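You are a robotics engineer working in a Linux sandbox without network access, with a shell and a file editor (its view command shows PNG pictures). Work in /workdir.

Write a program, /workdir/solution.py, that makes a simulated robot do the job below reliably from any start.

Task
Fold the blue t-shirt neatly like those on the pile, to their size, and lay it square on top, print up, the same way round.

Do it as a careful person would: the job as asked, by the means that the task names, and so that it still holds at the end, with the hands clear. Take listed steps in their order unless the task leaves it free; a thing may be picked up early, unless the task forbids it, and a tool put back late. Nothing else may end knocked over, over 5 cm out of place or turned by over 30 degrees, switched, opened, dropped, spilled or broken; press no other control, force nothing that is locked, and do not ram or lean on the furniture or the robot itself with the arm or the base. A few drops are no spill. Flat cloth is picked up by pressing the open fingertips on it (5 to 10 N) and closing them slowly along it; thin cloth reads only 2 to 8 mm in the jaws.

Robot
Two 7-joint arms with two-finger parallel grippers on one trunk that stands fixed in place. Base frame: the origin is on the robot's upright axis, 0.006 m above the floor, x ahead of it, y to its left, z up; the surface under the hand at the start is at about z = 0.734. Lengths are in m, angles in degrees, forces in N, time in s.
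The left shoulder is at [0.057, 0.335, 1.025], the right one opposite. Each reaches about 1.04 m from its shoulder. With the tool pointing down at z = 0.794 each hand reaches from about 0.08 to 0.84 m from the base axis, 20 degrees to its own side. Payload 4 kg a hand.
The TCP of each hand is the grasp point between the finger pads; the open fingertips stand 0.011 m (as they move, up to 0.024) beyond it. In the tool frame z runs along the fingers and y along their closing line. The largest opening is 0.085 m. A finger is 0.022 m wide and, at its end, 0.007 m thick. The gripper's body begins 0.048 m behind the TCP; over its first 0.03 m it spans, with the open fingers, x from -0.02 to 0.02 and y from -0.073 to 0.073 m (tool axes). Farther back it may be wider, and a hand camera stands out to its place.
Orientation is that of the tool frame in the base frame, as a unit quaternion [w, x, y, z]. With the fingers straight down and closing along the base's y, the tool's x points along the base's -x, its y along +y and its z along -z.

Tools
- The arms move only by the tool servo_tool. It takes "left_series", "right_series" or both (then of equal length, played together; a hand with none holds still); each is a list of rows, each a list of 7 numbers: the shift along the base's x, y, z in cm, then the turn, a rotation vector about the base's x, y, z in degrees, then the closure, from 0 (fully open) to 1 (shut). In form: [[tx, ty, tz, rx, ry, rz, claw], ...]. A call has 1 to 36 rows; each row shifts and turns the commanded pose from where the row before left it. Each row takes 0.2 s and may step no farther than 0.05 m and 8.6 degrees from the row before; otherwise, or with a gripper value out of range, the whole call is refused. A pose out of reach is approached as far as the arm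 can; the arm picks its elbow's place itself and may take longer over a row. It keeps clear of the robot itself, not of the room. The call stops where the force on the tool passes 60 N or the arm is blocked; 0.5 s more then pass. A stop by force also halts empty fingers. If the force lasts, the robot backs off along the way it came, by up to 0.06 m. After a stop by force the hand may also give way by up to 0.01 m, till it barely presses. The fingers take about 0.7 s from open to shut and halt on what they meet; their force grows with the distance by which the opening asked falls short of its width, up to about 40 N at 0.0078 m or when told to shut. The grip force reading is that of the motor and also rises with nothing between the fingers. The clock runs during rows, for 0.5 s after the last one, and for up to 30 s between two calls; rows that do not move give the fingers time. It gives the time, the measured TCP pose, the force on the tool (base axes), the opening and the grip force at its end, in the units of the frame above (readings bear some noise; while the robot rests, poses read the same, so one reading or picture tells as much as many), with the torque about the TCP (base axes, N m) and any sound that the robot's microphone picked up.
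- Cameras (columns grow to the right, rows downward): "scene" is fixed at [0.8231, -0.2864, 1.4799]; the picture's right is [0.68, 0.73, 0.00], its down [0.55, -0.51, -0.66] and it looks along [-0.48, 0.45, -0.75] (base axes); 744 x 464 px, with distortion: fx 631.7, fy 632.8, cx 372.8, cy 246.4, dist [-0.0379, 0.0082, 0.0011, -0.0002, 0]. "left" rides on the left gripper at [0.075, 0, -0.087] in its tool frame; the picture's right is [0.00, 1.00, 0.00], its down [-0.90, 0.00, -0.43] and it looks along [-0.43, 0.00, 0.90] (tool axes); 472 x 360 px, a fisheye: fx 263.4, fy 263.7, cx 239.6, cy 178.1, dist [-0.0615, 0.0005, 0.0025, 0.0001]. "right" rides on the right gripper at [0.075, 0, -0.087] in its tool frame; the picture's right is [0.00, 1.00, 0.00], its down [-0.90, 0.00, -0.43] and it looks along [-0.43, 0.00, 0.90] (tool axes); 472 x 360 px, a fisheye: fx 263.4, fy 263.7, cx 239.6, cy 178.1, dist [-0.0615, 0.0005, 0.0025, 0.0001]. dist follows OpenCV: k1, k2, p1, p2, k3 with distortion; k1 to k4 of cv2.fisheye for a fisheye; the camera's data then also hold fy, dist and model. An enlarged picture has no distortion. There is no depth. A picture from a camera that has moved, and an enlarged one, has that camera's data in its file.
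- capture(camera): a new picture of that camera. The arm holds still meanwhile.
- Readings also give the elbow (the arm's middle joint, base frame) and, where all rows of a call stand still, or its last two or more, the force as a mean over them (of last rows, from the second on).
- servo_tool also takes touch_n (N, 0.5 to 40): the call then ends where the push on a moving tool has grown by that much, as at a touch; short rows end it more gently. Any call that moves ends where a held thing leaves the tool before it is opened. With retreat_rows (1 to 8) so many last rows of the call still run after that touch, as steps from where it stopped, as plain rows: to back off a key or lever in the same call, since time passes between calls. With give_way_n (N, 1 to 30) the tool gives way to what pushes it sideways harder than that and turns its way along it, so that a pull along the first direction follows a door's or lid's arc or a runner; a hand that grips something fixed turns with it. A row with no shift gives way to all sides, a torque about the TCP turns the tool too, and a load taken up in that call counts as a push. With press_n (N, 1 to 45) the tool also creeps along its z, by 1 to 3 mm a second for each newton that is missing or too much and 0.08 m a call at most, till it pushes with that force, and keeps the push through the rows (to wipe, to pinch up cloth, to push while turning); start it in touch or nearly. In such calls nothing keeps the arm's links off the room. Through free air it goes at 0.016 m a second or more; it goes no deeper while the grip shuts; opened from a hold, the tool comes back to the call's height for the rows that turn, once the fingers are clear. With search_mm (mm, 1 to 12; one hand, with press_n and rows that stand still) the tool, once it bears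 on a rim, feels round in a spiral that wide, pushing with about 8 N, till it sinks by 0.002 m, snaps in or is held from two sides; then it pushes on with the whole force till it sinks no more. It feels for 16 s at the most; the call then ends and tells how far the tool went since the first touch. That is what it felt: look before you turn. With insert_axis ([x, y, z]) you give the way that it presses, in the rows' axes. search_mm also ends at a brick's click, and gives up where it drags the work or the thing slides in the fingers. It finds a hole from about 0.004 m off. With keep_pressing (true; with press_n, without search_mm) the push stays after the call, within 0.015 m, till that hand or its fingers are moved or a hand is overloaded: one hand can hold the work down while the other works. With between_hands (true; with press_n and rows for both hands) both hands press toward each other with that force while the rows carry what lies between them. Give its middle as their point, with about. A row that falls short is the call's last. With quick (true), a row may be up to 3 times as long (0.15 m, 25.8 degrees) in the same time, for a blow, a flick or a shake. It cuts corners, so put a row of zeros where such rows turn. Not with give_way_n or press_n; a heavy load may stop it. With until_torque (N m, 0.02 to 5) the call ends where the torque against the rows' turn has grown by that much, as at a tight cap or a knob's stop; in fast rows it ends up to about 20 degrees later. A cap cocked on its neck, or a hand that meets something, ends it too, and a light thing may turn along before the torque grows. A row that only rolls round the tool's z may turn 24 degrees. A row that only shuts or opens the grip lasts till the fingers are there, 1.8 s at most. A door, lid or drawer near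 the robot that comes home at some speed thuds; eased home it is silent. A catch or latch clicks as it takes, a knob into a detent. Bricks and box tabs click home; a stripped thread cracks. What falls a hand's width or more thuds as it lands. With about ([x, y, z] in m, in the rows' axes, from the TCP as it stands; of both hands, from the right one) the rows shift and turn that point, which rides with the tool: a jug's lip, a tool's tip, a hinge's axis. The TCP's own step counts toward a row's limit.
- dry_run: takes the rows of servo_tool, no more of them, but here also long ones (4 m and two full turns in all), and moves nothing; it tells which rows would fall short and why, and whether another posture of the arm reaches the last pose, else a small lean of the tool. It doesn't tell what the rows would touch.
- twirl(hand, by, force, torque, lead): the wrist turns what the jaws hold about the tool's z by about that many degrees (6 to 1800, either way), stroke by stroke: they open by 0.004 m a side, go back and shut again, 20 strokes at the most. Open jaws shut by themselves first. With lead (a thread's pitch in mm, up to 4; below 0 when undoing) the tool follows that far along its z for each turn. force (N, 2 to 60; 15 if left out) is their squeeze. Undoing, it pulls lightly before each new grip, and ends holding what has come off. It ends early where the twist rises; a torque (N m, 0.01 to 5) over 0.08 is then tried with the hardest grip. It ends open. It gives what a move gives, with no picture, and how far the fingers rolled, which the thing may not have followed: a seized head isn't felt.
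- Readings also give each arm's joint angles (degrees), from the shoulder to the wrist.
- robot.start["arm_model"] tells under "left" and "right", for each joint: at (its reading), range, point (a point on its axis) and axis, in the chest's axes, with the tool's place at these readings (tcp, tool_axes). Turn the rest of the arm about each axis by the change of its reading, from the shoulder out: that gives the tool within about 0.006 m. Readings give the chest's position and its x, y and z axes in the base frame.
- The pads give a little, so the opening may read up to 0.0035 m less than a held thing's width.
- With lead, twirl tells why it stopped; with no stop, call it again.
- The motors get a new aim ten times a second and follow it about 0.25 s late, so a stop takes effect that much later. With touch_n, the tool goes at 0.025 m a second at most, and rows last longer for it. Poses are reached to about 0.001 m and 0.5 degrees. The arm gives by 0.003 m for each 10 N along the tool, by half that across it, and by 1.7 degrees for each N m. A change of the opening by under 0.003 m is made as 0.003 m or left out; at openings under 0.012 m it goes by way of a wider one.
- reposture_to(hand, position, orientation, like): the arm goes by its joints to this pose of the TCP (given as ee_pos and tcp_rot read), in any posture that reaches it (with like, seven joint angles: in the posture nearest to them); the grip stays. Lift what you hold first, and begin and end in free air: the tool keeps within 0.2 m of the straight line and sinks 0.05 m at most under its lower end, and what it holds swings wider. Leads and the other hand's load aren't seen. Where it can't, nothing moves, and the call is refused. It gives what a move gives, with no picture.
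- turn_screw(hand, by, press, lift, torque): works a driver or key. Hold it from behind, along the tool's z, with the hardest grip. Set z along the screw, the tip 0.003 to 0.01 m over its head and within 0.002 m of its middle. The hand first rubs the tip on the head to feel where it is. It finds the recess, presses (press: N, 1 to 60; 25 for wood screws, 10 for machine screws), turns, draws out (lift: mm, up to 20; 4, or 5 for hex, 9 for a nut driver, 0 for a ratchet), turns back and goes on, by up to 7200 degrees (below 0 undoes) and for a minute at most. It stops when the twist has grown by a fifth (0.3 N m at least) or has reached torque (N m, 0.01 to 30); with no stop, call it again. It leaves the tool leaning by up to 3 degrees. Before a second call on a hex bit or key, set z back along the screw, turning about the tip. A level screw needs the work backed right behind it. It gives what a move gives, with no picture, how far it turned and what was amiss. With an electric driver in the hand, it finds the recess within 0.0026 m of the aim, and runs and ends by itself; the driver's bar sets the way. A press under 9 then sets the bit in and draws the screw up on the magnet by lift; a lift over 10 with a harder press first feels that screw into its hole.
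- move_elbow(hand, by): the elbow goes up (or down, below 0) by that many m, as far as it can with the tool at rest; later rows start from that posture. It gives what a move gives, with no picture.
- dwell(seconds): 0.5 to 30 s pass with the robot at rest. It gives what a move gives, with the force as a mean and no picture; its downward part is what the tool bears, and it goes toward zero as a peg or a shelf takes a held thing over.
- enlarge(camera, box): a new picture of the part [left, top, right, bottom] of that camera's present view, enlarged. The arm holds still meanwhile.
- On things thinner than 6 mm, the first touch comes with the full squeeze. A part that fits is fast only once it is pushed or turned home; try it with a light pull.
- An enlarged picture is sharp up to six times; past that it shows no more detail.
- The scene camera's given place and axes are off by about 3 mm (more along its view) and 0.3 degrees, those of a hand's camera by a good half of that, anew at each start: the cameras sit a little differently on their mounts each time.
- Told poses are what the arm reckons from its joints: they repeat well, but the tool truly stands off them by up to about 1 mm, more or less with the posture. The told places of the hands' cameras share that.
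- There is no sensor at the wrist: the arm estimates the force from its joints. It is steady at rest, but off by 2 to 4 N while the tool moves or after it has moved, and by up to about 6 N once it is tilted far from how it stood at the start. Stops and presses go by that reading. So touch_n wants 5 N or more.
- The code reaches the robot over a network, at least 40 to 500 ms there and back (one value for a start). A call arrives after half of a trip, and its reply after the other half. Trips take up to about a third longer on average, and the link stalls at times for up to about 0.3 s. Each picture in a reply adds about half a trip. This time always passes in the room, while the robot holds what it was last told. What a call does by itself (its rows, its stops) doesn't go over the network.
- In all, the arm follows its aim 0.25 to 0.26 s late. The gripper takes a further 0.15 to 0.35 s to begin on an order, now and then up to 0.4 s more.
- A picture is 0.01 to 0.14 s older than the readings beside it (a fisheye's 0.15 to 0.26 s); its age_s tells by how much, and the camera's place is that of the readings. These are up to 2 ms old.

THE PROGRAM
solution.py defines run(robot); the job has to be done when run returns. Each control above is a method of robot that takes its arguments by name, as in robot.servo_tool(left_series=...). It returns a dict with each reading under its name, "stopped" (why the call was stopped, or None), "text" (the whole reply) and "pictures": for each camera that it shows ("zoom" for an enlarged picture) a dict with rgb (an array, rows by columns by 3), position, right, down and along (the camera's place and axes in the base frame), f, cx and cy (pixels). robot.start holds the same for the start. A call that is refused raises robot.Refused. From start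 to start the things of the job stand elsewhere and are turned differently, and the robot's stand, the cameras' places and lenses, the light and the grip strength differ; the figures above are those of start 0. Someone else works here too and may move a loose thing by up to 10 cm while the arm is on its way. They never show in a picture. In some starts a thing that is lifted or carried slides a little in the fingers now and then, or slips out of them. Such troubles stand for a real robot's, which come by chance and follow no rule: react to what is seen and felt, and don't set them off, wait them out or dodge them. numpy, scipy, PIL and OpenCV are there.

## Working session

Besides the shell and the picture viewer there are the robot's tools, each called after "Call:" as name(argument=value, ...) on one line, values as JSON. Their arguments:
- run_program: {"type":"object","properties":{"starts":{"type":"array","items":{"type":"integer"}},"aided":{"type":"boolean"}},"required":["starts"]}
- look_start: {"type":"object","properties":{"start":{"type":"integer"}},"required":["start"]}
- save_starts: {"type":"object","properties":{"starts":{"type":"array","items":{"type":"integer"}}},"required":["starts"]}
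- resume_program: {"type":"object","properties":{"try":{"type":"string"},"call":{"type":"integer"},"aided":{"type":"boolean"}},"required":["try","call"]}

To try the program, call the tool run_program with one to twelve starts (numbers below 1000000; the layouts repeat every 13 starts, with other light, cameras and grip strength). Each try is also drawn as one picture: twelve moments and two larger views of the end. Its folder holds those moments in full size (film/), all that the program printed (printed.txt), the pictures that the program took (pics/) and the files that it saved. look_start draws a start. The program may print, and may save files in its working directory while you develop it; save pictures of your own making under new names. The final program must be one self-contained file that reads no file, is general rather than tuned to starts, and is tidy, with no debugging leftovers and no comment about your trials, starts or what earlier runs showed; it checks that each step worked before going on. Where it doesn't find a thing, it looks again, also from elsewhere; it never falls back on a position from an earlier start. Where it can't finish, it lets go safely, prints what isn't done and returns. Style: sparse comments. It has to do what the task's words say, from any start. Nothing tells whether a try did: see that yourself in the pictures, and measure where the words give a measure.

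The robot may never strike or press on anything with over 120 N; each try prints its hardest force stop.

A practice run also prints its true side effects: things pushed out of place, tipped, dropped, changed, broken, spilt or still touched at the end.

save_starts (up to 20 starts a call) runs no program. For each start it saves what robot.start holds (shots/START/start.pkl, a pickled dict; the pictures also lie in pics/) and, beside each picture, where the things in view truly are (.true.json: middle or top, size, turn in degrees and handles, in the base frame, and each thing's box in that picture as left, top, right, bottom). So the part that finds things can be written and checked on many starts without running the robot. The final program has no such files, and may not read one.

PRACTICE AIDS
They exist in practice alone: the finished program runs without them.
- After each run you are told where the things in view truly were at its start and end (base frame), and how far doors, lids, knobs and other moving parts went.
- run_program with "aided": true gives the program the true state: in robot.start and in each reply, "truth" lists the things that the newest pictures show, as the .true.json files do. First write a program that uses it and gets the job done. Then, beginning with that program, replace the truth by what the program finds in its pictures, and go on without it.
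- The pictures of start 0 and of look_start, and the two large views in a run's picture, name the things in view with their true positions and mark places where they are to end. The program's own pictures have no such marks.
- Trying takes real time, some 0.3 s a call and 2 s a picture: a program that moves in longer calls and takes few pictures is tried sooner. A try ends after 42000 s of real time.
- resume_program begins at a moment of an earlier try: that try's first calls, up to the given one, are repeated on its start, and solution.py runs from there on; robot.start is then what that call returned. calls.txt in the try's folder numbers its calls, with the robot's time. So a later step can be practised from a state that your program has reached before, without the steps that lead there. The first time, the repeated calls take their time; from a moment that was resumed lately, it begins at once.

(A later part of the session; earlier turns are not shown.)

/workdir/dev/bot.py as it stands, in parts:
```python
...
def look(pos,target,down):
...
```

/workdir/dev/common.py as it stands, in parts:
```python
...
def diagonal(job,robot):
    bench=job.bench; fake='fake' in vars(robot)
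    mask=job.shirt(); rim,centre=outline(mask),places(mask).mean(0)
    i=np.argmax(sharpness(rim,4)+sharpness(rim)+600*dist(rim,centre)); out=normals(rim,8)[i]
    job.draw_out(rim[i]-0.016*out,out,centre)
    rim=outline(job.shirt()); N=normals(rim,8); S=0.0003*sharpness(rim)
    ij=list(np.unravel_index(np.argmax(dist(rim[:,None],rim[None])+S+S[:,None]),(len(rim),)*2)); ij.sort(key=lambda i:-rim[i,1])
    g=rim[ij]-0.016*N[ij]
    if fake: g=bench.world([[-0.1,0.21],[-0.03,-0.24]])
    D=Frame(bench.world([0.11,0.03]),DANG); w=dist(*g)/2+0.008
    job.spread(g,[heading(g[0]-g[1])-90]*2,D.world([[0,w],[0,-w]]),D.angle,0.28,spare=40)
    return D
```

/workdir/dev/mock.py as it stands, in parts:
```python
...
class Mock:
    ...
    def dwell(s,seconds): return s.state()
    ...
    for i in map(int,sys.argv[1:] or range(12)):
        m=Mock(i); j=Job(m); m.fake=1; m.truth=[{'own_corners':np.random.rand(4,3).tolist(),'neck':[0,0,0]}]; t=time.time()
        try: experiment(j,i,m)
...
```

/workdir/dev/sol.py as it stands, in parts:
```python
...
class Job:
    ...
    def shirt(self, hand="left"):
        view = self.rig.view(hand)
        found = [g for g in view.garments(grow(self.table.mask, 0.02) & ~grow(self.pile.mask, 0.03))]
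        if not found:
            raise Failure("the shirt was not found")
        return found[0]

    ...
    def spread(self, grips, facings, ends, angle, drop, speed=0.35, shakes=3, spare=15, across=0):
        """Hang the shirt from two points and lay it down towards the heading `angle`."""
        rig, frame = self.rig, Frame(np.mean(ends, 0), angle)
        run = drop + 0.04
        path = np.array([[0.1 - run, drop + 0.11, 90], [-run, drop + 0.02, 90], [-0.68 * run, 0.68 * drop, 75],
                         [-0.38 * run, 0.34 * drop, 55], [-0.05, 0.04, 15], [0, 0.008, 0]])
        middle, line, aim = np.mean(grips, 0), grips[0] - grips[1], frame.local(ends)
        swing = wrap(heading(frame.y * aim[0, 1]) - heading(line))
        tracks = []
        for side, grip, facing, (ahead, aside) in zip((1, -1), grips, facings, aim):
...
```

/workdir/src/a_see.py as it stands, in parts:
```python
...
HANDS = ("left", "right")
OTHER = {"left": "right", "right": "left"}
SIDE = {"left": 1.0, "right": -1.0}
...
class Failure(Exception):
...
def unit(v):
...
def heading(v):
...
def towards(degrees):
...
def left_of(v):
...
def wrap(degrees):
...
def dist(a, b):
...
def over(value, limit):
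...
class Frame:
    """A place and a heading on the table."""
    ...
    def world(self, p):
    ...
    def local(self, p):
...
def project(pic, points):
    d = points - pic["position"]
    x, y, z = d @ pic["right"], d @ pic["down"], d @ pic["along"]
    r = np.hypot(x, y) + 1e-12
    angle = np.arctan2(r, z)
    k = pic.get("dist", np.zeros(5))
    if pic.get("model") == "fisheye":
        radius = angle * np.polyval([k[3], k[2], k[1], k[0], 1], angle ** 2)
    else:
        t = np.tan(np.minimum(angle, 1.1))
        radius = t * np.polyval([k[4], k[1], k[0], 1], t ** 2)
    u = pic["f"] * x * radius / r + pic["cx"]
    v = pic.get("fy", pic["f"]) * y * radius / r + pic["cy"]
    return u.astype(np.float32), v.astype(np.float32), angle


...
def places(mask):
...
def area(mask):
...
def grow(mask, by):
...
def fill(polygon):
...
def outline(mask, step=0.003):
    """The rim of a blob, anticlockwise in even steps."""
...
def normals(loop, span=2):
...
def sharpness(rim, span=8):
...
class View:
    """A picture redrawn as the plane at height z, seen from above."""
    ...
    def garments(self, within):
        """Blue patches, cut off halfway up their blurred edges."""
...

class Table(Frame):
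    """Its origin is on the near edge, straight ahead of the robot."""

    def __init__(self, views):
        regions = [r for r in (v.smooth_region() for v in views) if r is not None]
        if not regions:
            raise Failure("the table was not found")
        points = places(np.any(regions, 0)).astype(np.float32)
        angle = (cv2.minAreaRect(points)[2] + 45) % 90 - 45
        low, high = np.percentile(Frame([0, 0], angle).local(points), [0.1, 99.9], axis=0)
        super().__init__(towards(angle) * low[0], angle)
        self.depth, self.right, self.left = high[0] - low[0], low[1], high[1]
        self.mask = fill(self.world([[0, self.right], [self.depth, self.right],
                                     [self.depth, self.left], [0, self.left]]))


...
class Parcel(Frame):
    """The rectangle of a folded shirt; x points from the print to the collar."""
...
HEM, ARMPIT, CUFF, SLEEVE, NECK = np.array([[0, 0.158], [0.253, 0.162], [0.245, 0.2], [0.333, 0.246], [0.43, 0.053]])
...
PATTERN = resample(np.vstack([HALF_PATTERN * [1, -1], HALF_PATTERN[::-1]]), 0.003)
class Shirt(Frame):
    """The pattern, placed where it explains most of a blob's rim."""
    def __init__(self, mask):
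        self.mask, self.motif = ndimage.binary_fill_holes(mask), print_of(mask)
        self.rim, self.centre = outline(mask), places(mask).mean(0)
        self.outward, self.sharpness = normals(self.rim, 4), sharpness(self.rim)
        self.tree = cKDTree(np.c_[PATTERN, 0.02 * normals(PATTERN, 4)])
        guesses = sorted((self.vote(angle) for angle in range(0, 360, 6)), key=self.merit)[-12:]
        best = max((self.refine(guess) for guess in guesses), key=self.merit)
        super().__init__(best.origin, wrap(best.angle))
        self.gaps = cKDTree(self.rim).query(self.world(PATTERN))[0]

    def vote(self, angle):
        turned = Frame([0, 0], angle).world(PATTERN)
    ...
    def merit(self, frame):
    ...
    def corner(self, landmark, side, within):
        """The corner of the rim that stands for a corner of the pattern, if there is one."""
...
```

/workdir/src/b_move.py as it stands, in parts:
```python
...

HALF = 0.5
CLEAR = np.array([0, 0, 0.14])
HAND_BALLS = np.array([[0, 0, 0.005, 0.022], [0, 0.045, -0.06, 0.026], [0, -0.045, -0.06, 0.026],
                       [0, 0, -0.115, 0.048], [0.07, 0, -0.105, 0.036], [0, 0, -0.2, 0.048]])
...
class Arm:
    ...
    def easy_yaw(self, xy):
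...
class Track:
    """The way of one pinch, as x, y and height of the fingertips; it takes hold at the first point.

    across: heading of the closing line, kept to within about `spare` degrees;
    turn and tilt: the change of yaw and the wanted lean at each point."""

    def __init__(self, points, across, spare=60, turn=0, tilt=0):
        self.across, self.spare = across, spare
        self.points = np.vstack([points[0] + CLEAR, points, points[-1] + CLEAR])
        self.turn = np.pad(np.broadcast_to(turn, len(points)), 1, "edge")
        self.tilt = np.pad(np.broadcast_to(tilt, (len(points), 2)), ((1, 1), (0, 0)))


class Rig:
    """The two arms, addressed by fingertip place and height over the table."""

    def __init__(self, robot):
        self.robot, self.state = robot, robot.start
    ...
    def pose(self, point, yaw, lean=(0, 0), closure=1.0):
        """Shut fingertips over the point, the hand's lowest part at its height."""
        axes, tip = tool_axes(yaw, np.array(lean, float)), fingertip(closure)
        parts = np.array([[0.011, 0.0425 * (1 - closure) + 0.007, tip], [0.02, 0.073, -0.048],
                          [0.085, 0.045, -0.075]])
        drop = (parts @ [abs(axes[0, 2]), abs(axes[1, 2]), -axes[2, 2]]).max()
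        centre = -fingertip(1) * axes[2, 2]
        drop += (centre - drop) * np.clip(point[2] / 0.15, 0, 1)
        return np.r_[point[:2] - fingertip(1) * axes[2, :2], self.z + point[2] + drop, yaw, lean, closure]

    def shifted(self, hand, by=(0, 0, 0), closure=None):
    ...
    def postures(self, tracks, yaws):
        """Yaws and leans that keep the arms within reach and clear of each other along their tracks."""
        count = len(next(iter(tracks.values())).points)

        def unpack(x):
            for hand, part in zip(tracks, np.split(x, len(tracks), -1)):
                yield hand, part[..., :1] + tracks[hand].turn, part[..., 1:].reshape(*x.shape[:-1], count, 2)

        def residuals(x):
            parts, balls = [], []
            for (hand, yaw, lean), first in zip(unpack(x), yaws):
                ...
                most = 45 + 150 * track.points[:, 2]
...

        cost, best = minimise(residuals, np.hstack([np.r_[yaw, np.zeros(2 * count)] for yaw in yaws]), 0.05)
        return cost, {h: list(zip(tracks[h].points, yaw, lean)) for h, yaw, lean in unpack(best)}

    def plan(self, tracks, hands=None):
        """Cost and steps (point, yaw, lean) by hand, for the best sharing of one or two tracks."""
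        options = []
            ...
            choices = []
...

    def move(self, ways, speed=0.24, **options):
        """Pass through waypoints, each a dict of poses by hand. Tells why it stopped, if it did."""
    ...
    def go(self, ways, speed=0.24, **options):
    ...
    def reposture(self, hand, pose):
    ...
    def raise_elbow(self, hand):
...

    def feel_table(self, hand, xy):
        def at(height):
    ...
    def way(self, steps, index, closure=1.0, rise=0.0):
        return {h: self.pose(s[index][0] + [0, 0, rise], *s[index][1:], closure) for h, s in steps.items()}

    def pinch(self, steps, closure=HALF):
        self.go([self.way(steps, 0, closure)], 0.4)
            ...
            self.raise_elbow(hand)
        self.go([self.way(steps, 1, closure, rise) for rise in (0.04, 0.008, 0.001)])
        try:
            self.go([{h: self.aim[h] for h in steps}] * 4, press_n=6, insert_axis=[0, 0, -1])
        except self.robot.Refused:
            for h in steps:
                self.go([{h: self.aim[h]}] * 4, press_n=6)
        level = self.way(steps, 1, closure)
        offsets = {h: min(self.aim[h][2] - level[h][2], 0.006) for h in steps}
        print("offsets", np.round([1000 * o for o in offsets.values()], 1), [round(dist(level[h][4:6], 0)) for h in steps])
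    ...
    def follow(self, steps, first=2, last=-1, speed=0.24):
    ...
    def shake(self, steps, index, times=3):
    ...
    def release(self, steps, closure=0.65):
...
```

View /workdir/v/m.png

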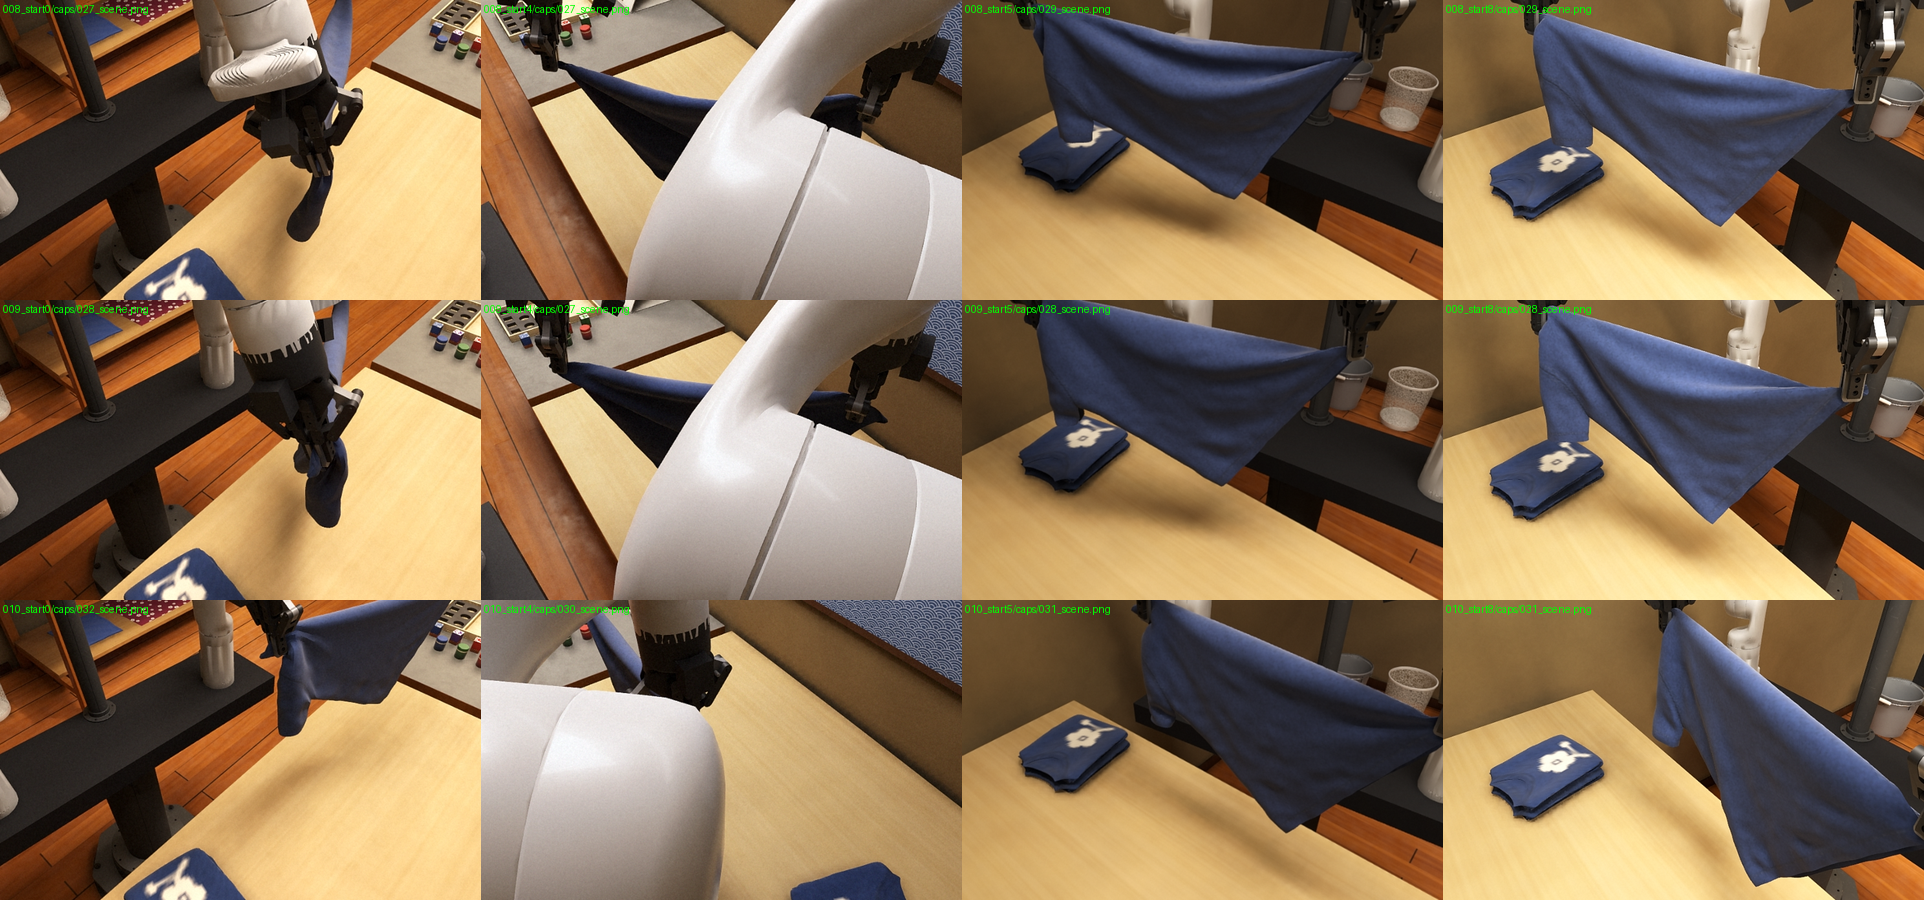

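```bash
cd /workdir && cp -r src dev/src_010 && python3 - <<'E'
import re
p='src/b_move.py'; s=open(p).read()
s=s.replace('''    across: heading of the closing line, kept to within about `spare` degrees;
    turn and tilt: the change of yaw and the wanted lean at each point."""

    def __init__(self, points, across, spare=60, turn=0, tilt=0):
        self.across, self.spare = across, spare
''','''    across: heading of the closing line, kept to within about `spare` degrees;
    turn and tilt: the change of yaw and the wanted lean at each point;
    edge: one finger pins the cloth at the first point while the other sweeps in against `across`."""

    def __init__(self, points, across, spare=60, turn=0, tilt=0, edge=False):
        self.across, self.spare, self.edge = across, spare, edge
''')
s=s.replace('''        self.tilt = np.pad(np.broadcast_to(tilt, (len(points), 2)), ((1, 1), (0, 0)))
''','''        self.tilt = np.pad(np.broadcast_to(tilt, (len(points), 2)), ((1, 1), (0, 0)))

    def steps(self, yaws, leans):
        line = left_of(towards(yaws[0]))
        outside = line * np.sign(line @ towards(self.across)) * self.edge
        return [(*step, outside * (i < 2)) for i, step in enumerate(zip(self.points, yaws, leans))]
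''')
s=s.replace("{h: list(zip(tracks[h].points, yaw, lean)) for h, yaw, lean in unpack(best)}","{h: tracks[h].steps(yaw, lean) for h, yaw, lean in unpack(best)}")
s=s.replace('"""Cost and steps (point, yaw, lean) by hand,','"""Cost and steps by hand,')
s=s.replace('''        return {h: self.pose(s[index][0] + [0, 0, rise], *s[index][1:], closure) for h, s in steps.items()}
''','''        poses = {}
        for hand in steps:
            point, yaw, lean, outside = steps[hand][index]
            poses[hand] = self.pose(point + np.r_[outside * JAW * (1 - closure), rise], yaw, lean, closure)
        return poses
''')
s=s.replace("HALF = 0.5\n","HALF = 0.5\nJAW = 0.0425\n").replace("[0.011, 0.0425 * (1 - closure)","[0.011, JAW * (1 - closure)")
s=s.replace('''    def pinch(self, steps, closure=HALF):''','''    def pinch(self, steps, closure=HALF, thickness=0.0):''')
s=s.replace('''        self.go([self.way(steps, 1, closure, rise) for rise in (0.04, 0.008, 0.001)])
        try:
            self.go([{h: self.aim[h] for h in steps}] * 4, press_n=6, insert_axis=[0, 0, -1])
        except self.robot.Refused:
            for h in steps:
                self.go([{h: self.aim[h]}] * 4, press_n=6)
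''','''        self.go([self.way(steps, 1, closure, thickness + rise) for rise in (0.04, 0.008, 0.001)])
        self.go([{h: self.aim[h] for h in steps}] * 4, press_n=6, insert_axis=[0, 0, -1])
''')
s=s.replace("level[h][2], 0.006) for","level[h][2], thickness + 0.006) for")
s=s.replace('''    def feel_table(self''','''    def look(self, hand, xy, height, distance=0.3):
        """A view from straight above a place."""
        yaw = self.arms[hand].easy_yaw(xy)
        self.go([{hand: np.r_[xy + 0.055 * towards(yaw), self.z + height + distance, yaw, -14 * towards(yaw), 0]}], 0.4)
        self.robot.dwell(seconds=0.5)
        return self.view(hand, height)

    def feel_table(self''')
open(p,'w').write(s)

p='src/a_see.py'; s=open(p).read()
s=s.replace('''class Table(Frame):''','''def common_height(views, points):
    """Height at which the sight lines to one point in two views meet."""
    eyes = [np.array(view.pic["position"]) for view in views]
    slopes = [(eye[:2] - point) / (eye[2] - view.z) for eye, point, view in zip(eyes, points, views)]
    feet = [eye[:2] - slope * eye[2] for eye, slope in zip(eyes, slopes)]
    return (feet[1] - feet[0]) @ (slopes[0] - slopes[1]) / dist(*slopes) ** 2


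class Table(Frame):''')
s=s.replace('''        self.gaps = cKDTree(self.rim).query(self.world(PATTERN))[0]
''','''        self.gaps = cKDTree(self.rim).query(self.world(PATTERN))[0]
        self.openness = area(self.mask) / cv2.contourArea(PATTERN.astype(np.float32))
''')
s+='''
    def sides(self):
        """Hem corner and sleeve tip of each side that shows both."""
        found = {s: (self.corner(HEM, s, 0.04), self.corner(SLEEVE, s, 0.07)) for s in (1, -1)}
        return {s: np.array(pair) for s, pair in found.items() if all(p is not None for p in pair)}
'''
open(p,'w').write(s)
E
cat > src/c_job.py <<'E'
# ---------------------------------------------------------------- the job

BITE = 0.028
V = dict(slack=0.025, dip=0.0, skew=0, half="hem2", drag=0.09, closure=HALF)


def arc(start, end, rise, land, count=7):
    t = np.linspace(0, np.pi, count)
    share = (1 - np.cos(t)) / 2 * 0.6 + 0.4 * t / np.pi
    return np.c_[start + share[:, None] * (end - start), rise * np.sin(t) + land * share]


class Job:
    def __init__(self, robot):
        self.rig = Rig(robot)

    def park(self, hands=HANDS):
        self.rig.go([{h: self.rest[h] for h in hands}], 0.4)
        if len(hands) == 2:
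            for hand in hands:
                self.rig.raise_elbow(hand)

    def step_aside(self, hand):
        self.rig.go([{hand: np.array([0.55, 0.35 if hand == "right" else 0.55, 1.25, 180, 25, -10, 0])
                      * [1, SIDE[hand], 1, 1, 1, SIDE[hand], 1]}], 0.4)

    def let_go(self):
        rig = self.rig
        rig.move([{h: rig.shifted(h, closure=min(rig.aim[h][6], HALF)) for h in HANDS}])
        rig.move([{h: rig.shifted(h, [0, 0, over(rig.z + 0.2, rig.aim[h][2])]) for h in HANDS}])
        self.park()

    def survey(self):
        rig = self.rig
        self.rest = {h: np.array([0.38, 0.2 * SIDE[h], 1.27, 180, 25, 0, 0]) for h in HANDS}
        for hand in sorted(HANDS, key=lambda h: SIDE[h] * rig.aim[h][1]):
            rig.reposture(hand, self.rest[hand])
        rig.robot.dwell(seconds=0.5)
        views = {h: rig.view(h) for h in HANDS}
        self.table = Table(views.values())
        found = views["right"].garments(self.table.mask)
        self.pile = max((Parcel(g) for g in found), key=lambda p: area(p.motif))
        free = places(grow(self.table.mask, -0.07) & ~grow(np.any(found, 0), 0.13))
        spot = free[np.argmin(dist(free, [0.5, 0.2]))]
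        rig.z = rig.feel_table("left", spot)
        self.step_aside("left")
        self.top = 0.04
        self.measure_pile()
        low = self.table.local(self.pile.rim)[:, 1].max()
        v = min(max(self.table.local([0.6, 0])[1], low + 0.3), self.table.left - 0.32)
        u = max(0.25, 0.55 - self.table.world([0, v])[0])
        self.bench = Frame(self.table.world([u, v]), self.table.angle)
        self.rest["left"][:2] = 0.49, max(self.bench.origin[1], 0.08)
        self.rest["left"][4] = 37 + heading([0.63, self.bench.origin[0] - 0.78])
        self.rest["right"][:2] = 0.5, min(self.rest["left"][1] - 0.33, -0.12)
        self.park()

    def parcel_near(self, view, xy):
        found = view.garments(grow(self.table.mask, 0.02))
        if not found:
            raise Failure("no folded shirt is in view")
        return Parcel(min(found, key=lambda g: dist(places(g).mean(0), xy)))

    def measure_pile(self):
        views = [self.rig.look("right", self.pile.origin + [0, y], self.top) for y in (0.08, -0.08)]
        motifs = [places(self.parcel_near(view, self.pile.origin).motif).mean(0) for view in views]
        self.top = common_height(views, motifs) - self.rig.z
        self.pile = self.parcel_near(View(views[0].pic, self.rig.z + self.top - 0.007), self.pile.origin)
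        print("pile", self.top, self.pile.origin, self.pile.angle, self.pile.length, self.pile.width)

    def find(self, hand="left", height=0.005):
        view = self.rig.view(hand, height)
        eye = np.array(view.pic["position"])
        shadow = fill(eye[:2] + (self.pile.rim - eye[:2]) * (eye[2] - view.z) / (eye[2] - self.rig.z - self.top))
        found = view.garments(grow(self.table.mask, 0.04) & ~grow(self.pile.mask | shadow, 0.015))
        if not found:
            raise Failure("the shirt was not found")
        return found[0]

    def work(self, tracks, hands=None, speed=0.15, **grip):
        rig = self.rig
        cost, steps = rig.plan(tracks, hands)
        print("work", round(cost), {h: (round(s[0][1]), s[1][2].round(), s[-2][2].round()) for h, s in steps.items()})
        if len(steps) == 1:
            self.step_aside(OTHER[next(iter(steps))])
        rig.pinch(steps, **grip)
        rig.follow(steps, speed=speed)
        rig.release(steps)
        self.park()

    def draw_out(self, shirt):
        """Hang the shirt from its sharpest tip and trail it along the bench."""
        rig, bench, rim, centre = self.rig, self.bench, shirt.rim, shirt.centre
        i = np.argmax(sharpness(rim, 4) + shirt.sharpness + 600 * dist(rim, centre))
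        out = normals(rim, 8)[i]
        xy = rim[i] - 0.016 * out
        path = np.array([[0, 0.18, 0.58], [-0.05, 0.23, 0.5], [-0.06, 0.1, 0.36], [-0.05, -0.09, 0.17],
                         [-0.035, -0.21, 0.04], [-0.03, -0.24, 0.008]])
        points = np.vstack([np.r_[xy, 0], np.r_[(xy + centre) / 2, 0.15], np.r_[centre, 0.42],
                            np.c_[bench.world(path[:, :2]), path[:, 2]]])
        turn = wrap(bench.angle - 90 - heading(out)) * np.clip(np.arange(len(points)) / 2 - 0.5, 0, 1)
        cost, steps = rig.plan([Track(points, heading(out) + 90, turn=turn)], ["left"])
        print("draw_out", cost)
        self.step_aside("right")
        rig.pinch(steps)
        rig.follow(steps, 2, 5, 0.35)
        rig.shake(steps, 4)
        rig.follow(steps, 5, speed=0.35)
        rig.release(steps)
        self.park()

    def spread(self, grips, facing, ends, angle, drop, spare, edge):
        """Hang the shirt from two points and lay it down towards the heading `angle`."""
        rig, frame = self.rig, Frame(np.mean(ends, 0), angle)
        run = drop + 0.04
        path = np.array([[0.1 - run, drop + 0.11, 90], [-run, drop + 0.02, 90], [-0.68 * run, 0.68 * drop, 75],
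                         [-0.38 * run, 0.34 * drop, 55], [-0.05, 0.04, 15], [0, 0.008, 0]])
        middle, line, aim = np.mean(grips, 0), grips[0] - grips[1], frame.local(ends)
        swing = wrap(heading(frame.y * aim[0, 1]) - heading(line))
        turn = (swing + wrap(2 * (angle - facing - swing)) / 2) * np.r_[0, 0, 0.3, 0.65, np.ones(len(path))]
        tracks = []
        for side, grip, (ahead, aside) in zip((1, -1), grips, aim):
            points = [np.r_[grip, 0]]
            for share, height in ((0, 0.1), (0.3, 0.55 * drop), (0.65, 0.9 * drop)):
                centre = middle + share * (frame.world([path[0, 0], 0]) - middle)
                half = (1 - share) * dist(line, 0) / 2 + share * abs(aside)
                points.append(np.r_[centre + side * half * towards(heading(line) + share * swing), height + share * ahead])
            for x, height, slope in path:
                x, height = np.array([x, height]) + ahead * towards(slope)
                points.append(np.r_[frame.world([x, aside]), height])
            tilt = np.r_[np.zeros(len(points) - 3), 10, 25, 30][:, None] * -frame.x
            tracks.append(Track(points, facing, spare, turn, tilt, edge))
        cost, steps = rig.plan(tracks)
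        print("spread", cost, list(steps))
        rig.pinch(steps)
        rig.follow(steps, 2, 6, 0.3)
        rig.shake(steps, 5)
        rig.view("scene")
        rig.follow(steps, 6, speed=0.35)
        rig.release(steps)
        self.park()

    def spread_by_ends(self, shirt):
        rim, bonus = shirt.rim, 0.0003 * shirt.sharpness
        spans = dist(rim[:, None], rim) + bonus + bonus[:, None]
        ends = sorted(np.unravel_index(spans.argmax(), spans.shape), key=lambda i: -rim[i, 1])
        grips = rim[ends] - 0.016 * normals(rim, 8)[ends]
        goal, half = Frame(self.bench.world([0.11, 0.03]), -10), (dist(*grips) - V["slack"]) / 2
        self.spread(grips, heading(grips[0] - grips[1]) - 90, goal.world([[0, half], [0, -half]]),
                    goal.angle + V["dip"], 0.28, 40, False)

    def side_grips(self, shirt, side):
        return shirt.local(shirt.sides()[side]) + [[0.018, -side * BITE], [-0.006, -side * BITE]]

    def spread_by_side(self, shirt):
        """The held side ends far from the robot, so the near side turns the shirt over."""
        turn_over = shirt.motif.any() or shirt.openness < 0.75
        side = max(shirt.sides(), key=lambda s: s * shirt.y[0] * (-1 if turn_over else 1))
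        grips = shirt.world(self.side_grips(shirt, side))
        ends = np.array([[0.145, 0.19], [0.215, -0.12]]) * [1, np.sign(-shirt.x @ self.bench.y)]
        self.spread(grips, heading(side * shirt.y), self.bench.world(ends),
                    self.bench.angle + V["skew"] * np.sign(ends[0, 1]), 0.41, 15, True)

    def pull_straight(self, shirt):
        """Drag the shirt by its hem, so that what is tucked under its shoulders rolls out."""
        points = [np.r_[shirt.world([x, 0]), height]
                  for x, height in ((BITE, 0), (0, 0.02), (BITE - V["drag"] + 0.02, 0.02), (BITE - V["drag"], 0.008))]
        self.work([Track(points, shirt.angle + 180, 15, edge=True)], speed=0.1)

    def flatten(self):
        pulled = False
        for _ in range(7):
            shirt = Shirt(self.find())
            body = np.abs(PATTERN[:, 1]) < 0.17
            shoulders = body & (PATTERN[:, 0] > 0.3)
            print("shirt", round(shirt.openness, 2), round(shirt.merit(shirt), 2), shirt.motif.any(),
                  shirt.gaps[shoulders].max(), shirt.gaps[body & ~shoulders].max(), shirt.gaps.max())
            try:
                if shirt.openness > 0.9 and len(shirt.sides()) == 2 and not shirt.motif.any() \
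                        and shirt.gaps[body & ~shoulders].max() < 0.025:
                    if shirt.gaps[shoulders].max() < 0.018 or pulled:
                        return shirt
                    self.pull_straight(shirt)
                    pulled = True
                elif shirt.openness > 0.5 and shirt.sides():
                    self.spread_by_side(shirt)
                elif dist(shirt.rim[:, None], shirt.rim).max() > 0.38:
                    self.spread_by_ends(shirt)
                else:
                    self.draw_out(shirt)
            except Slipped:
                print("SLIPPED")
                self.let_go()
        raise Failure("the shirt could not be spread flat")

    def fold(self, starts, ends, land=0.012, tilt=30, **grip):
        tracks = []
        for start, end in zip(starts, ends):
            points = arc(start, end, 0.4 * dist(start, end), land)
            lean = np.linspace(0, tilt, len(points))[:, None] * unit(start - end)
            tracks.append(Track(points, heading(start - end), 15, tilt=lean, edge=True))
        self.work(tracks, **grip)

    def fold_side(self, shirt, side):
        starts = self.side_grips(shirt, side)
        ends = starts * [1, -1] + [0, side * 2 * 0.091]
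        self.fold(shirt.world(starts), shirt.world(ends), closure=V["closure"])

    def stack(self, parcel, turn_over):
        """Carry the folded shirt by its fold and trail it onto the pile."""
        rig = self.rig
        self.step_aside("left")
        pile = self.pile = self.parcel_near(rig.look("right", self.pile.origin, self.top - 0.007), self.pile.origin)
        print("pile", pile.origin, pile.angle, pile.length, pile.width)
        hang, back = parcel.length - BITE, BITE - parcel.length / 2
        up = [np.r_[parcel.world([back + x * hang, 0]), z * hang] for x, z in ((0, 0), (0.05, 0.35), (0.3, 0.8), (0.55, 1.5))]
        down = [np.r_[pile.world([back + x * hang, 0]), self.top + 0.012 + z * hang]
                for x, z in ((1.25, 1.3), (1.25, 0.95), (0.95, 0.85), (0.5, 0.65), (0.2, 0.4), (0.04, 0.15), (0, 0))]
        turn = wrap(pile.angle - parcel.angle + 180 * turn_over) * np.r_[np.zeros(len(up)), np.ones(len(down))]
        tilt = np.r_[np.zeros(len(up) + 3), 10, 20, 30, 35][:, None] * pile.x
        cost, steps = rig.plan([Track(up + down, parcel.angle + 180, 1, turn, tilt, True)], ["right"])
        print("stack", round(cost), [(round(s[1]), s[2].round()) for s in steps["right"]])
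        rig.pinch(steps, 0.35, 0.006)
        rig.follow(steps, 2, 6, 0.15)
        rig.view("scene")
        rig.view("left")
        rig.follow(steps, 6, speed=0.15)
        rig.view("scene")
        rig.release(steps, HALF)
E
cat > dev/e4.py <<'E'
def experiment(job,n,robot):
    k=n%13; fake='fake' in vars(robot)
    V.update(dip=[0,12][k//2%2],skew=[0,8,16][k%3],half=['hem2','hem1','col2','col1'][k%4],closure=[0.5,0.6][k//4%2]); print(V)
    job.survey(); print(job.rig.z,job.bench.origin); B=job.bench
    if fake:
        F=Frame(B.world([0.0,0.21]),B.angle-90); job.find=lambda *a:fill(F.world(PATTERN)); shirt=Shirt(job.find())
        job.spread_by_side(shirt); job.pull_straight(shirt)
    else: shirt=job.flatten()
    for side in (1,-1):
        job.fold_side(shirt,side); m=job.find('left',0.008)
    p=shirt.local(outline(m)); lo,hi=np.median(p[(abs(p[:,1])<0.06)&(p[:,0]<0.1),0]),p[:,0].max(); mid=0 if fake else np.mean([np.median(p[(abs(p[:,0]-0.2)<0.15)&(s*p[:,1]>0),1]) for s in(1,-1)])
    print('strip',lo,hi,mid); f=hi-0.222
    ys=[0.06,-0.06] if V['half'][-1]=='2' else [0]
    if V['half'][:3]=='hem': st=np.array([[lo+BITE,mid+y] for y in ys]); en=st*[-1,1]+[2*f-0.012,0]
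    else: st=np.array([[hi-0.012-BITE,mid+y] for y in ys]); en=st*[-1,1]+[2*f+0.012,0]
    job.fold(shirt.world(st),shirt.world(en),land=0.022,thickness=0.002)
    job.step_aside('right'); c=shirt.world([f+(0.11 if V['half'][:3]=='hem' else -0.11),mid]); v=job.rig.look('left',c,0.012)
    P=job.parcel_near(v,c); print('parcel',P.origin,P.angle,P.length,P.width,P.fullness)
    want=shirt.angle+(0 if V['half'][:3]=='hem' else 180)
    if fake: Frame.__init__(P,c,want); P.length=0.225
    if abs(wrap(P.angle-want))>90: Frame.__init__(P,P.origin,P.angle+180)
    job.stack(P,V['half'][:3]=='hem')
    job.rig.look('right',job.pile.origin,job.top+0.012); job.park(); job.rig.view('right'); job.rig.view('scene')
E
: > dev/common.py
python3 - <<'E'
p='/workdir/dev/mock.py'; s=open(p).read()
s=s.replace("        m=Mock(i); j=Job(m);","        import solution; solution.common_height=lambda *a:0.78\n        m=Mock(i); j=Job(m);")
open(p,'w').write(s)
E
./build.sh dev/e4.py && time python3 dev/mock.py 2>&1 | cut -c1-260
```

```text
{'slack': 0.025, 'dip': 0, 'skew': 0, 'half': 'hem2', 'drag': 0.09, 'closure': 0.5}
pile 0.03989176470588229 [ 0.558 -0.16 ] -6.996956666075334 0.21821701401916238 0.17778589235684494
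0.7401082352941177 [0.614 0.25 ]
spread 72.0030230627863 ['left', 'right']
offsets [1. 1.] [0, 48]
work 0 {'left': (185, array([0., 0.]), array([0., 0.]))}
offsets [1.] [0]
work 23 {'left': (275, array([-0.,  1.]), array([30.,  3.])), 'right': (227, array([33., 35.]), array([35.,  8.]))}
offsets [1. 1.] [1, 48]
work 8 {'left': (275, array([ 0., -0.]), array([-30.,  -3.])), 'right': (275, array([-0.,  2.]), array([ 4., 19.]))}
offsets [1. 1.] [0, 2]
strip -0.001024560049149925 0.4303573313709238 0
work 18 {'left': (185, array([-1., -0.]), array([3., 9.])), 'right': (216, array([37., 27.]), array([22., 41.]))}
offsets [3.1 2.9] [1, 45]
parcel [0.675 0.126] 91.6471589129913 0.2542027396229023 0.15526499031860314 0.7136253192962779
pile [ 0.558 -0.16 ] -6.996956666075334 0.21821701401916238 0.17778589235684494
stack 5 [(185, array([25.,  7.])), (185, array([26.,  2.])), (185, array([21.,  6.])), (185, array([18.,  7.])), (185, array([19., 10.])), (83, array([14.,  7.])), (83, array([8., 4.])), (83, array([5., 3.])), (83, array([13.,  0.])), (83, array([22., -1.])), 
offsets [7.] [26]
== 0 [0.61 0.25] 144 -0.4 0.035 3
{'slack': 0.025, 'dip': 0, 'skew': 8, 'half': 'hem1', 'drag': 0.09, 'closure': 0.5}
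pile 0.03989176470588296 [ 0.445 -0.381] -2.337458194072724 0.22442460915627832 0.18851441460651314
0.7401082352941171 [0.55  0.011]
spread 77.73177508309362 ['left', 'right']
offsets [1. 1.] [0, 23]
work 0 {'left': (178, array([0., 0.]), array([0., 0.]))}
offsets [1.] [0]
work 4 {'left': (88, array([-0., -0.]), array([30., -1.])), 'right': (260, array([ 4., 22.]), array([30.,  0.]))}
offsets [1. 1.] [0, 22]
work 1 {'left': (88, array([0., 0.]), array([-30.,   1.])), 'right': (268, array([-0., -0.]), array([-23.,   4.]))}
offsets [1. 1.] [0, 0]
strip -0.00096827425709241 0.42988613283673266 0
work 1 {'right': (180, array([11.,  0.]), array([ 2., 30.]))}
offsets [3.] [11]
parcel [ 0.434 -0.001] 96.96194070153103 0.2559799632341265 0.16359044412052293 0.7293114559851895
pile [ 0.445 -0.381] -2.337458194072724 0.22442460915627832 0.18851441460651314
stack 5 [(178, array([-0.,  0.])), (178, array([-0.,  0.])), (178, array([-1.,  0.])), (178, array([-1.,  0.])), (178, array([-2.,  0.])), (88, array([-3.,  1.])), (88, array([-4.,  1.])), (88, array([-7.,  2.])), (88, array([-2.,  3.])), (88, array([1., 4.]))
offsets [7.2] [0]
== 1 [0.55 0.01] 146 -0.45 0.092 3
{'slack': 0.025, 'dip': 12, 'skew': 16, 'half': 'col2', 'drag': 0.09, 'closure': 0.5}
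pile 0.03989176470588274 [ 0.517 -0.361] -6.401104512403549 0.22069836262927617 0.18477490355365744
0.7401082352941173 [0.578 0.028]
spread 59.91918432140462 ['left', 'right']
offsets [1. 1.] [3, 30]
work 0 {'left': (174, array([0., 0.]), array([0., 0.]))}
offsets [1.] [0]
work 5 {'left': (84, array([-0., -1.]), array([30., -3.])), 'right': (257, array([ 7., 28.]), array([30., -2.]))}
offsets [1. 1.] [1, 29]
work 2 {'left': (84, array([0., 0.]), array([-30.,   3.])), 'right': (264, array([0., 0.]), array([-20.,   7.]))}
offsets [1. 1.] [0, 0]
strip -0.0008216704845510626 0.43044835627086314 0
work 13 {'left': (167, array([12., -3.]), array([ -7., -35.])), 'right': (175, array([39., -3.]), array([18., -6.]))}
  LIMIT fold/work/pinch right 2 [  43.   37.    7.  136.  135.   31. -178.] [ 0.48 -0.16  0.8 ]
  LIMIT fold/work/pinch right 0 [  41.   45.    3.  136.  140.   38. -184.] [ 0.48 -0.16  0.77]
offsets [3.  2.9] [12, 39]
  LIMIT fold/work/pinch right 0 [  41.   45.    3.  136.  140.   38. -184.] [ 0.48 -0.16  0.77]
  LIMIT fold/work/follow right 4 [  87.   49.   71.  110.  129.  -37. -179.] [ 0.5  -0.06  0.87]
  LIMIT fold/work/release right 0 [  75.   76.   68.   46.  131.  -72. -221.] [0.53 0.21 0.79]
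  LIMIT fold/work/park right 0 [  80.   47.   66.   81.  123.  -56. -192.] [0.53 0.14 0.97]
parcel [ 0.602 -0.003] 86.43238472575626 0.25730864098278 0.15689284901237446 0.7202248239643001
pile [ 0.517 -0.361] -6.401104512403549 0.22069836262927617 0.18477490355365744
stack 5 [(174, array([ 3., -0.])), (174, array([ 4., -0.])), (174, array([6., 3.])), (174, array([10.,  8.])), (174, array([16., 15.])), (84, array([9., 9.])), (84, array([4., 6.])), (84, array([0., 3.])), (84, array([7., 1.])), (84, array([12., -1.])), (84, a
offsets [7.2] [4]
== 2 [0.58 0.03] 145 -0.43 0.023 3
{'slack': 0.025, 'dip': 12, 'skew': 0, 'half': 'col1', 'drag': 0.09, 'closure': 0.5}
pile 0.03989176470588296 [ 0.561 -0.292] 21.129369854041897 0.22704009734364897 0.1872475613293786
0.7401082352941171 [0.611 0.131]
spread 42.64789075163966 ['left', 'right']
offsets [1. 1.] [13, 36]
work 0 {'left': (173, array([0., 0.]), array([0., 0.]))}
offsets [1.] [0]
work 10 {'left': (250, array([ 5., 12.]), array([30., -3.])), 'right': (243, array([16., 31.]), array([31., -2.]))}
offsets [1. 1.] [13, 35]
work 3 {'left': (263, array([0., 0.]), array([-29.,   4.])), 'right': (263, array([0., 1.]), array([-9., 14.]))}
offsets [1. 1.] [0, 1]
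strip -0.0009445655469916566 0.43019880653406384 0
work 0 {'left': (173, array([0., 0.]), array([ -4., -30.]))}
offsets [3.1] [0]
parcel [0.632 0.028] 99.33423167181178 0.2607438892904191 0.16053161733857418 0.7202877048347082
pile [ 0.561 -0.292] 21.129369854041897 0.22704009734364897 0.1872475613293786
stack 8 [(173, array([17.,  2.])), (173, array([16., -2.])), (173, array([16.,  5.])), (173, array([19., 13.])), (173, array([27., 25.])), (111, array([16., 15.])), (111, array([9., 9.])), (111, array([5., 6.])), (111, array([11.,  8.])), (111, array([18., 10.
offsets [7.1] [16]
== 3 [0.61 0.13] 145 -0.46 0.163 3
{'slack': 0.025, 'dip': 0, 'skew': 8, 'half': 'hem2', 'drag': 0.09, 'closure': 0.6}
pile 0.03989176470588163 [ 0.578 -0.264] -26.99031874951538 0.22123376586806498 0.18160205632308601
0.7401082352941184 [0.568 0.153]
spread 69.6570530073381 ['left', 'right']
offsets [1. 1.] [0, 30]
work 0 {'left': (174, array([0., 0.]), array([0., 0.]))}
offsets [1.] [0]
work 6 {'left': (264, array([0., 0.]), array([30., -3.])), 'right': (249, array([10., 27.]), array([30., -2.]))}
offsets [1. 1.] [0, 28]
work 2 {'left': (264, array([0., 0.]), array([-30.,   3.])), 'right': (264, array([0., 1.]), array([-14.,  12.]))}
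offsets [1. 1.] [0, 1]
strip -0.0010521357220180873 0.4304351914825644 0
work 12 {'left': (174, array([-1.,  0.]), array([ 2., 11.])), 'right': (198, array([32., 10.]), array([29., 33.]))}
offsets [3.  2.9] [1, 34]
parcel [0.607 0.089] 106.50035105324343 0.2636643190808237 0.15713553038945416 0.721797004107085
pile [ 0.578 -0.264] -26.99031874951538 0.22123376586806498 0.18160205632308601
stack 2 [(174, array([5., 2.])), (174, array([ 4., -0.])), (174, array([ 4., -0.])), (174, array([ 5., -0.])), (174, array([ 8., -0.])), (63, array([13., -0.])), (63, array([ 8., -0.])), (63, array([ 5., -0.])), (63, array([12., -5.])), (63, array([20., -9.]))
offsets [7.2] [4]
== 4 [0.57 0.15] 145 -0.4 0.024 3
{'slack': 0.025, 'dip': 0, 'skew': 16, 'half': 'hem1', 'drag': 0.09, 'closure': 0.6}
pile 0.03989176470588174 [ 0.416 -0.416] 2.405122618770804 0.2253718998007 0.18709163885862354
0.7401082352941183 [0.561 0.004]
spread 63.49299952274884 ['left', 'right']
offsets [1. 1.] [2, 23]
work 0 {'left': (174, array([0., 0.]), array([0., 0.]))}
offsets [1.] [0]
work 3 {'left': (84, array([-0., -1.]), array([30., -3.])), 'right': (254, array([ 5., 18.]), array([30., -2.]))}
offsets [1. 1.] [1, 19]
work 1 {'left': (84, array([0., 0.]), array([-30.,   3.])), 'right': (264, array([0., 0.]), array([-24.,   6.]))}
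offsets [1. 1.] [0, 0]
strip -0.001041206395309618 0.4305124669299381 0
work 1 {'right': (178, array([15., -1.]), array([ 4., 30.]))}
offsets [3.] [15]
parcel [0.521 0.021] 93.88127859460849 0.2569938974358955 0.15831651985645062 0.7213547504048319
pile [ 0.416 -0.416] 2.405122618770804 0.2253718998007 0.18709163885862354
stack 5 [(174, array([-0.,  0.])), (174, array([-0.,  0.])), (174, array([-1.,  0.])), (174, array([-1.,  0.])), (174, array([-2.,  1.])), (92, array([-3.,  1.])), (92, array([-4.,  2.])), (92, array([-7.,  4.])), (92, array([-1.,  6.])), (92, array([ 2., 10.]
offsets [7.2] [0]
== 5 [0.56 0.  ] 146 -0.51 0.097 3
{'slack': 0.025, 'dip': 12, 'skew': 0, 'half': 'col2', 'drag': 0.09, 'closure': 0.6}
pile 0.03989176470588296 [ 0.519 -0.371] 2.9103785589767597 0.22188101438365454 0.18438453126027068
0.7401082352941171 [0.594 0.028]
spread 51.13255862727098 ['left', 'right']
offsets [1. 1.] [5, 29]
work 0 {'left': (176, array([0., 0.]), array([0., 0.]))}
offsets [1.] [0]
work 7 {'left': (88, array([-0., -4.]), array([30., -2.])), 'right': (246, array([11., 25.]), array([31., -0.]))}
offsets [1. 1.] [4, 28]
work 2 {'left': (86, array([0., 0.]), array([-30.,   2.])), 'right': (266, array([0., 0.]), array([-15.,   7.]))}
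offsets [1. 1.] [0, 0]
strip -0.0010595904031717738 0.43081811637014167 0
work 15 {'left': (161, array([14., -5.]), array([ -7., -38.])), 'right': (188, array([39.,  6.]), array([17., -4.]))}
offsets [3.  2.9] [14, 39]
parcel [ 0.591 -0.113] 74.90790223394214 0.2591943362490462 0.16054200908499092 0.7171889189279573
pile [ 0.519 -0.371] 2.9103785589767597 0.22188101438365454 0.18438453126027068
stack 4 [(176, array([ 4., -0.])), (176, array([ 4., -0.])), (176, array([7., 4.])), (176, array([11.,  8.])), (176, array([17., 15.])), (93, array([10.,  9.])), (93, array([5., 6.])), (93, array([1., 4.])), (93, array([8., 4.])), (93, array([14.,  4.])), (93,
offsets [7.2] [4]
== 6 [0.59 0.03] 144 -0.44 0.022 4
{'slack': 0.025, 'dip': 12, 'skew': 8, 'half': 'col1', 'drag': 0.09, 'closure': 0.6}
pile 0.03989176470588185 [ 0.607 -0.258] -24.572043372511644 0.21880963107267348 0.18048627415118856
0.7401082352941182 [0.703 0.152]
spread 75.19790661582495 ['left', 'right']
offsets [1. 1.] [34, 48]
work 0 {'left': (177, array([ 0., -0.]), array([1., 0.]))}
offsets [1.] [0]
work 34 {'left': (231, array([20., 24.]), array([36., -0.])), 'right': (217, array([39., 29.]), array([37.,  0.]))}
offsets [1. 1.] [32, 48]
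work 9 {'left': (267, array([0., 0.]), array([-14.,   2.])), 'right': (267, array([0., 2.]), array([ 8., 16.]))}
offsets [1. 1.] [0, 2]
strip -0.0010012854248609383 0.43011555720371747 0
work 1 {'left': (176, array([ 9., -1.]), array([ -1., -30.]))}
offsets [3.] [9]
parcel [0.631 0.039] 78.80375757375555 0.25766368817799906 0.15617334566556212 0.7127904870053663
pile [ 0.607 -0.258] -24.572043372511644 0.21880963107267348 0.18048627415118856
stack 16 [(177, array([35.,  3.])), (177, array([37., -2.])), (177, array([31.,  7.])), (177, array([32., 18.])), (177, array([39., 31.])), (66, array([24., 19.])), (66, array([15., 11.])), (66, array([9., 7.])), (66, array([15.,  0.])), (66, array([22., -6.])
offsets [6.9] [37]
== 7 [0.7  0.15] 148 -0.43 0.14 3
{'slack': 0.025, 'dip': 0, 'skew': 16, 'half': 'hem2', 'drag': 0.09, 'closure': 0.5}
pile 0.03989176470588185 [ 0.653 -0.332] 10.085795340199127 0.22194560387737086 0.18325962012485736
0.7401082352941182 [0.643 0.075]
spread 56.01976683761694 ['left', 'right']
offsets [1. 1.] [19, 45]
work 0 {'left': (179, array([0., 0.]), array([0., 0.]))}
offsets [1.] [0]
work 16 {'left': (108, array([  6., -18.]), array([30., -2.])), 'right': (237, array([23., 35.]), array([32.,  1.]))}
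offsets [1. 1.] [19, 42]
work 4 {'left': (89, array([-0., -0.]), array([-25.,   0.])), 'right': (269, array([0., 1.]), array([-4.,  9.]))}
offsets [1. 1.] [0, 1]
strip -0.001148386759284573 0.4304914417412868 0
work 16 {'left': (180, array([-1., -0.]), array([15., -4.])), 'right': (187, array([28.,  3.]), array([22., 44.]))}
offsets [3.  2.9] [1, 28]
parcel [0.666 0.023] 93.63856838581694 0.2588718699688477 0.15573911311366373 0.7141924363534315
pile [ 0.653 -0.332] 10.085795340199127 0.22194560387737086 0.18325962012485736
stack 4 [(179, array([8., 1.])), (179, array([ 7., -0.])), (179, array([8., 0.])), (179, array([11.,  0.])), (179, array([17.,  1.])), (100, array([27.,  1.])), (100, array([22.,  1.])), (100, array([13.,  1.])), (100, array([18.,  2.])), (100, array([25.,  4.
offsets [7.2] [7]
== 8 [0.64 0.07] 143 -0.55 0.026 4
{'slack': 0.025, 'dip': 0, 'skew': 0, 'half': 'hem1', 'drag': 0.09, 'closure': 0.5}
pile 0.03989176470588207 [ 0.615 -0.201] 6.226961708066483 0.22552995010151572 0.18220640725999324
0.740108235294118 [0.58 0.19]
spread 75.17643189733042 ['left', 'right']
offsets [1. 1.] [0, 45]
work 0 {'left': (187, array([0., 0.]), array([0., 0.]))}
offsets [1.] [0]
work 14 {'left': (97, array([-0.,  0.]), array([30.,  3.])), 'right': (244, array([19., 40.]), array([29.,  4.]))}
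offsets [1. 1.] [0, 45]
work 5 {'left': (97, array([ 0., -0.]), array([-30.,  -3.])), 'right': (277, array([-0.,  1.]), array([-4., 12.]))}
offsets [1. 1.] [0, 1]
strip -0.0009998520191798576 0.4303604054350758 0
work 1 {'left': (187, array([0., 0.]), array([ 4., 24.]))}
offsets [3.1] [0]
parcel [0.614 0.178] 133.86481883868885 0.2607357475380703 0.15735455829256265 0.7244563247781183
pile [ 0.615 -0.201] 6.226961708066483 0.22552995010151572 0.18220640725999324
stack 4 [(187, array([11.,  5.])), (187, array([9., 1.])), (187, array([9., 2.])), (187, array([10.,  2.])), (187, array([15.,  3.])), (96, array([23.,  5.])), (96, array([17.,  4.])), (96, array([11.,  2.])), (96, array([16.,  2.])), (96, array([23.,  3.])), 
offsets [7.2] [9]
== 9 [0.58 0.19] 145 -0.4 0.111 3
{'slack': 0.025, 'dip': 12, 'skew': 8, 'half': 'col2', 'drag': 0.09, 'closure': 0.5}
pile 0.039891764705881405 [ 0.638 -0.678] 27.30150459743072 0.22491301169854871 0.20350272321794038
0.7401082352941186 [0.619 0.001]
spread 52.964660795635645 ['left', 'right']
offsets [1. 1.] [4, 36]
work 0 {'left': (183, array([0., 0.]), array([0., 0.]))}
offsets [1.] [0]
work 11 {'left': (94, array([ 0., -4.]), array([30.,  1.])), 'right': (241, array([17., 31.]), array([31.,  3.]))}
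offsets [1. 1.] [4, 35]
work 3 {'left': (93, array([ 0., -0.]), array([-30.,  -1.])), 'right': (273, array([-0.,  0.]), array([-11.,   5.]))}
offsets [1. 1.] [0, 0]
strip -0.000997213468376708 0.43006702769879707 0
work 18 {'left': (156, array([20., -9.]), array([ -5., -36.])), 'right': (187, array([45.,  5.]), array([ 18., -11.]))}
offsets [3.  2.9] [22, 45]
parcel [ 0.614 -0.236] 121.15047586424998 0.2609857273823504 0.16665977098652107 0.7596448293615485
pile [ 0.638 -0.678] 27.30150459743072 0.22491301169854871 0.20350272321794038
stack 5 [(183, array([5., 0.])), (183, array([7., 0.])), (183, array([10.,  1.])), (183, array([15.,  2.])), (183, array([24.,  4.])), (117, array([29., -4.])), (117, array([23., -4.])), (117, array([16., -4.])), (117, array([19.,  2.])), (117, array([24.,  8.
offsets [7.2] [7]
== 10 [0.62 0.  ] 148 -0.81 0.023 3
{'slack': 0.025, 'dip': 12, 'skew': 16, 'half': 'col1', 'drag': 0.09, 'closure': 0.5}
pile 0.039891764705882515 [ 0.553 -0.441] 18.895558293905367 0.2183283322669946 0.18482072208091815
0.7401082352941175 [0.599 0.   ]
spread 50.65302121437615 ['left', 'right']
offsets [1. 1.] [16, 33]
work 0 {'left': (174, array([0., 0.]), array([0., 0.]))}
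offsets [1.] [0]
work 8 {'left': (93, array([  1., -14.]), array([30., -4.])), 'right': (250, array([11., 30.]), array([30., -1.]))}
offsets [1. 1.] [14, 32]
work 2 {'left': (84, array([-0., -0.]), array([-29.,   3.])), 'right': (264, array([0., 0.]), array([-16.,   6.]))}
offsets [1. 1.] [0, 0]
strip -0.0009612218730251333 0.42981337329572583 0
work 1 {'left': (173, array([11., -1.]), array([ -2., -30.]))}
offsets [3.] [11]
parcel [ 0.612 -0.112] 101.82501169724634 0.2571701713956475 0.1581588575947816 0.7340615826720374
pile [ 0.553 -0.441] 18.895558293905367 0.2183283322669946 0.18482072208091815
stack 3 [(174, array([ 3., -0.])), (174, array([ 4., -0.])), (174, array([7., 3.])), (174, array([11.,  7.])), (174, array([17., 13.])), (109, array([12.,  8.])), (109, array([7., 5.])), (109, array([4., 3.])), (109, array([12.,  5.])), (109, array([21.,  8.])
offsets [7.2] [4]
== 11 [0.6 0. ] 145 -0.54 0.1 3
real	0m40.297s
user	0m39.363s
sys	0m1.160s
```

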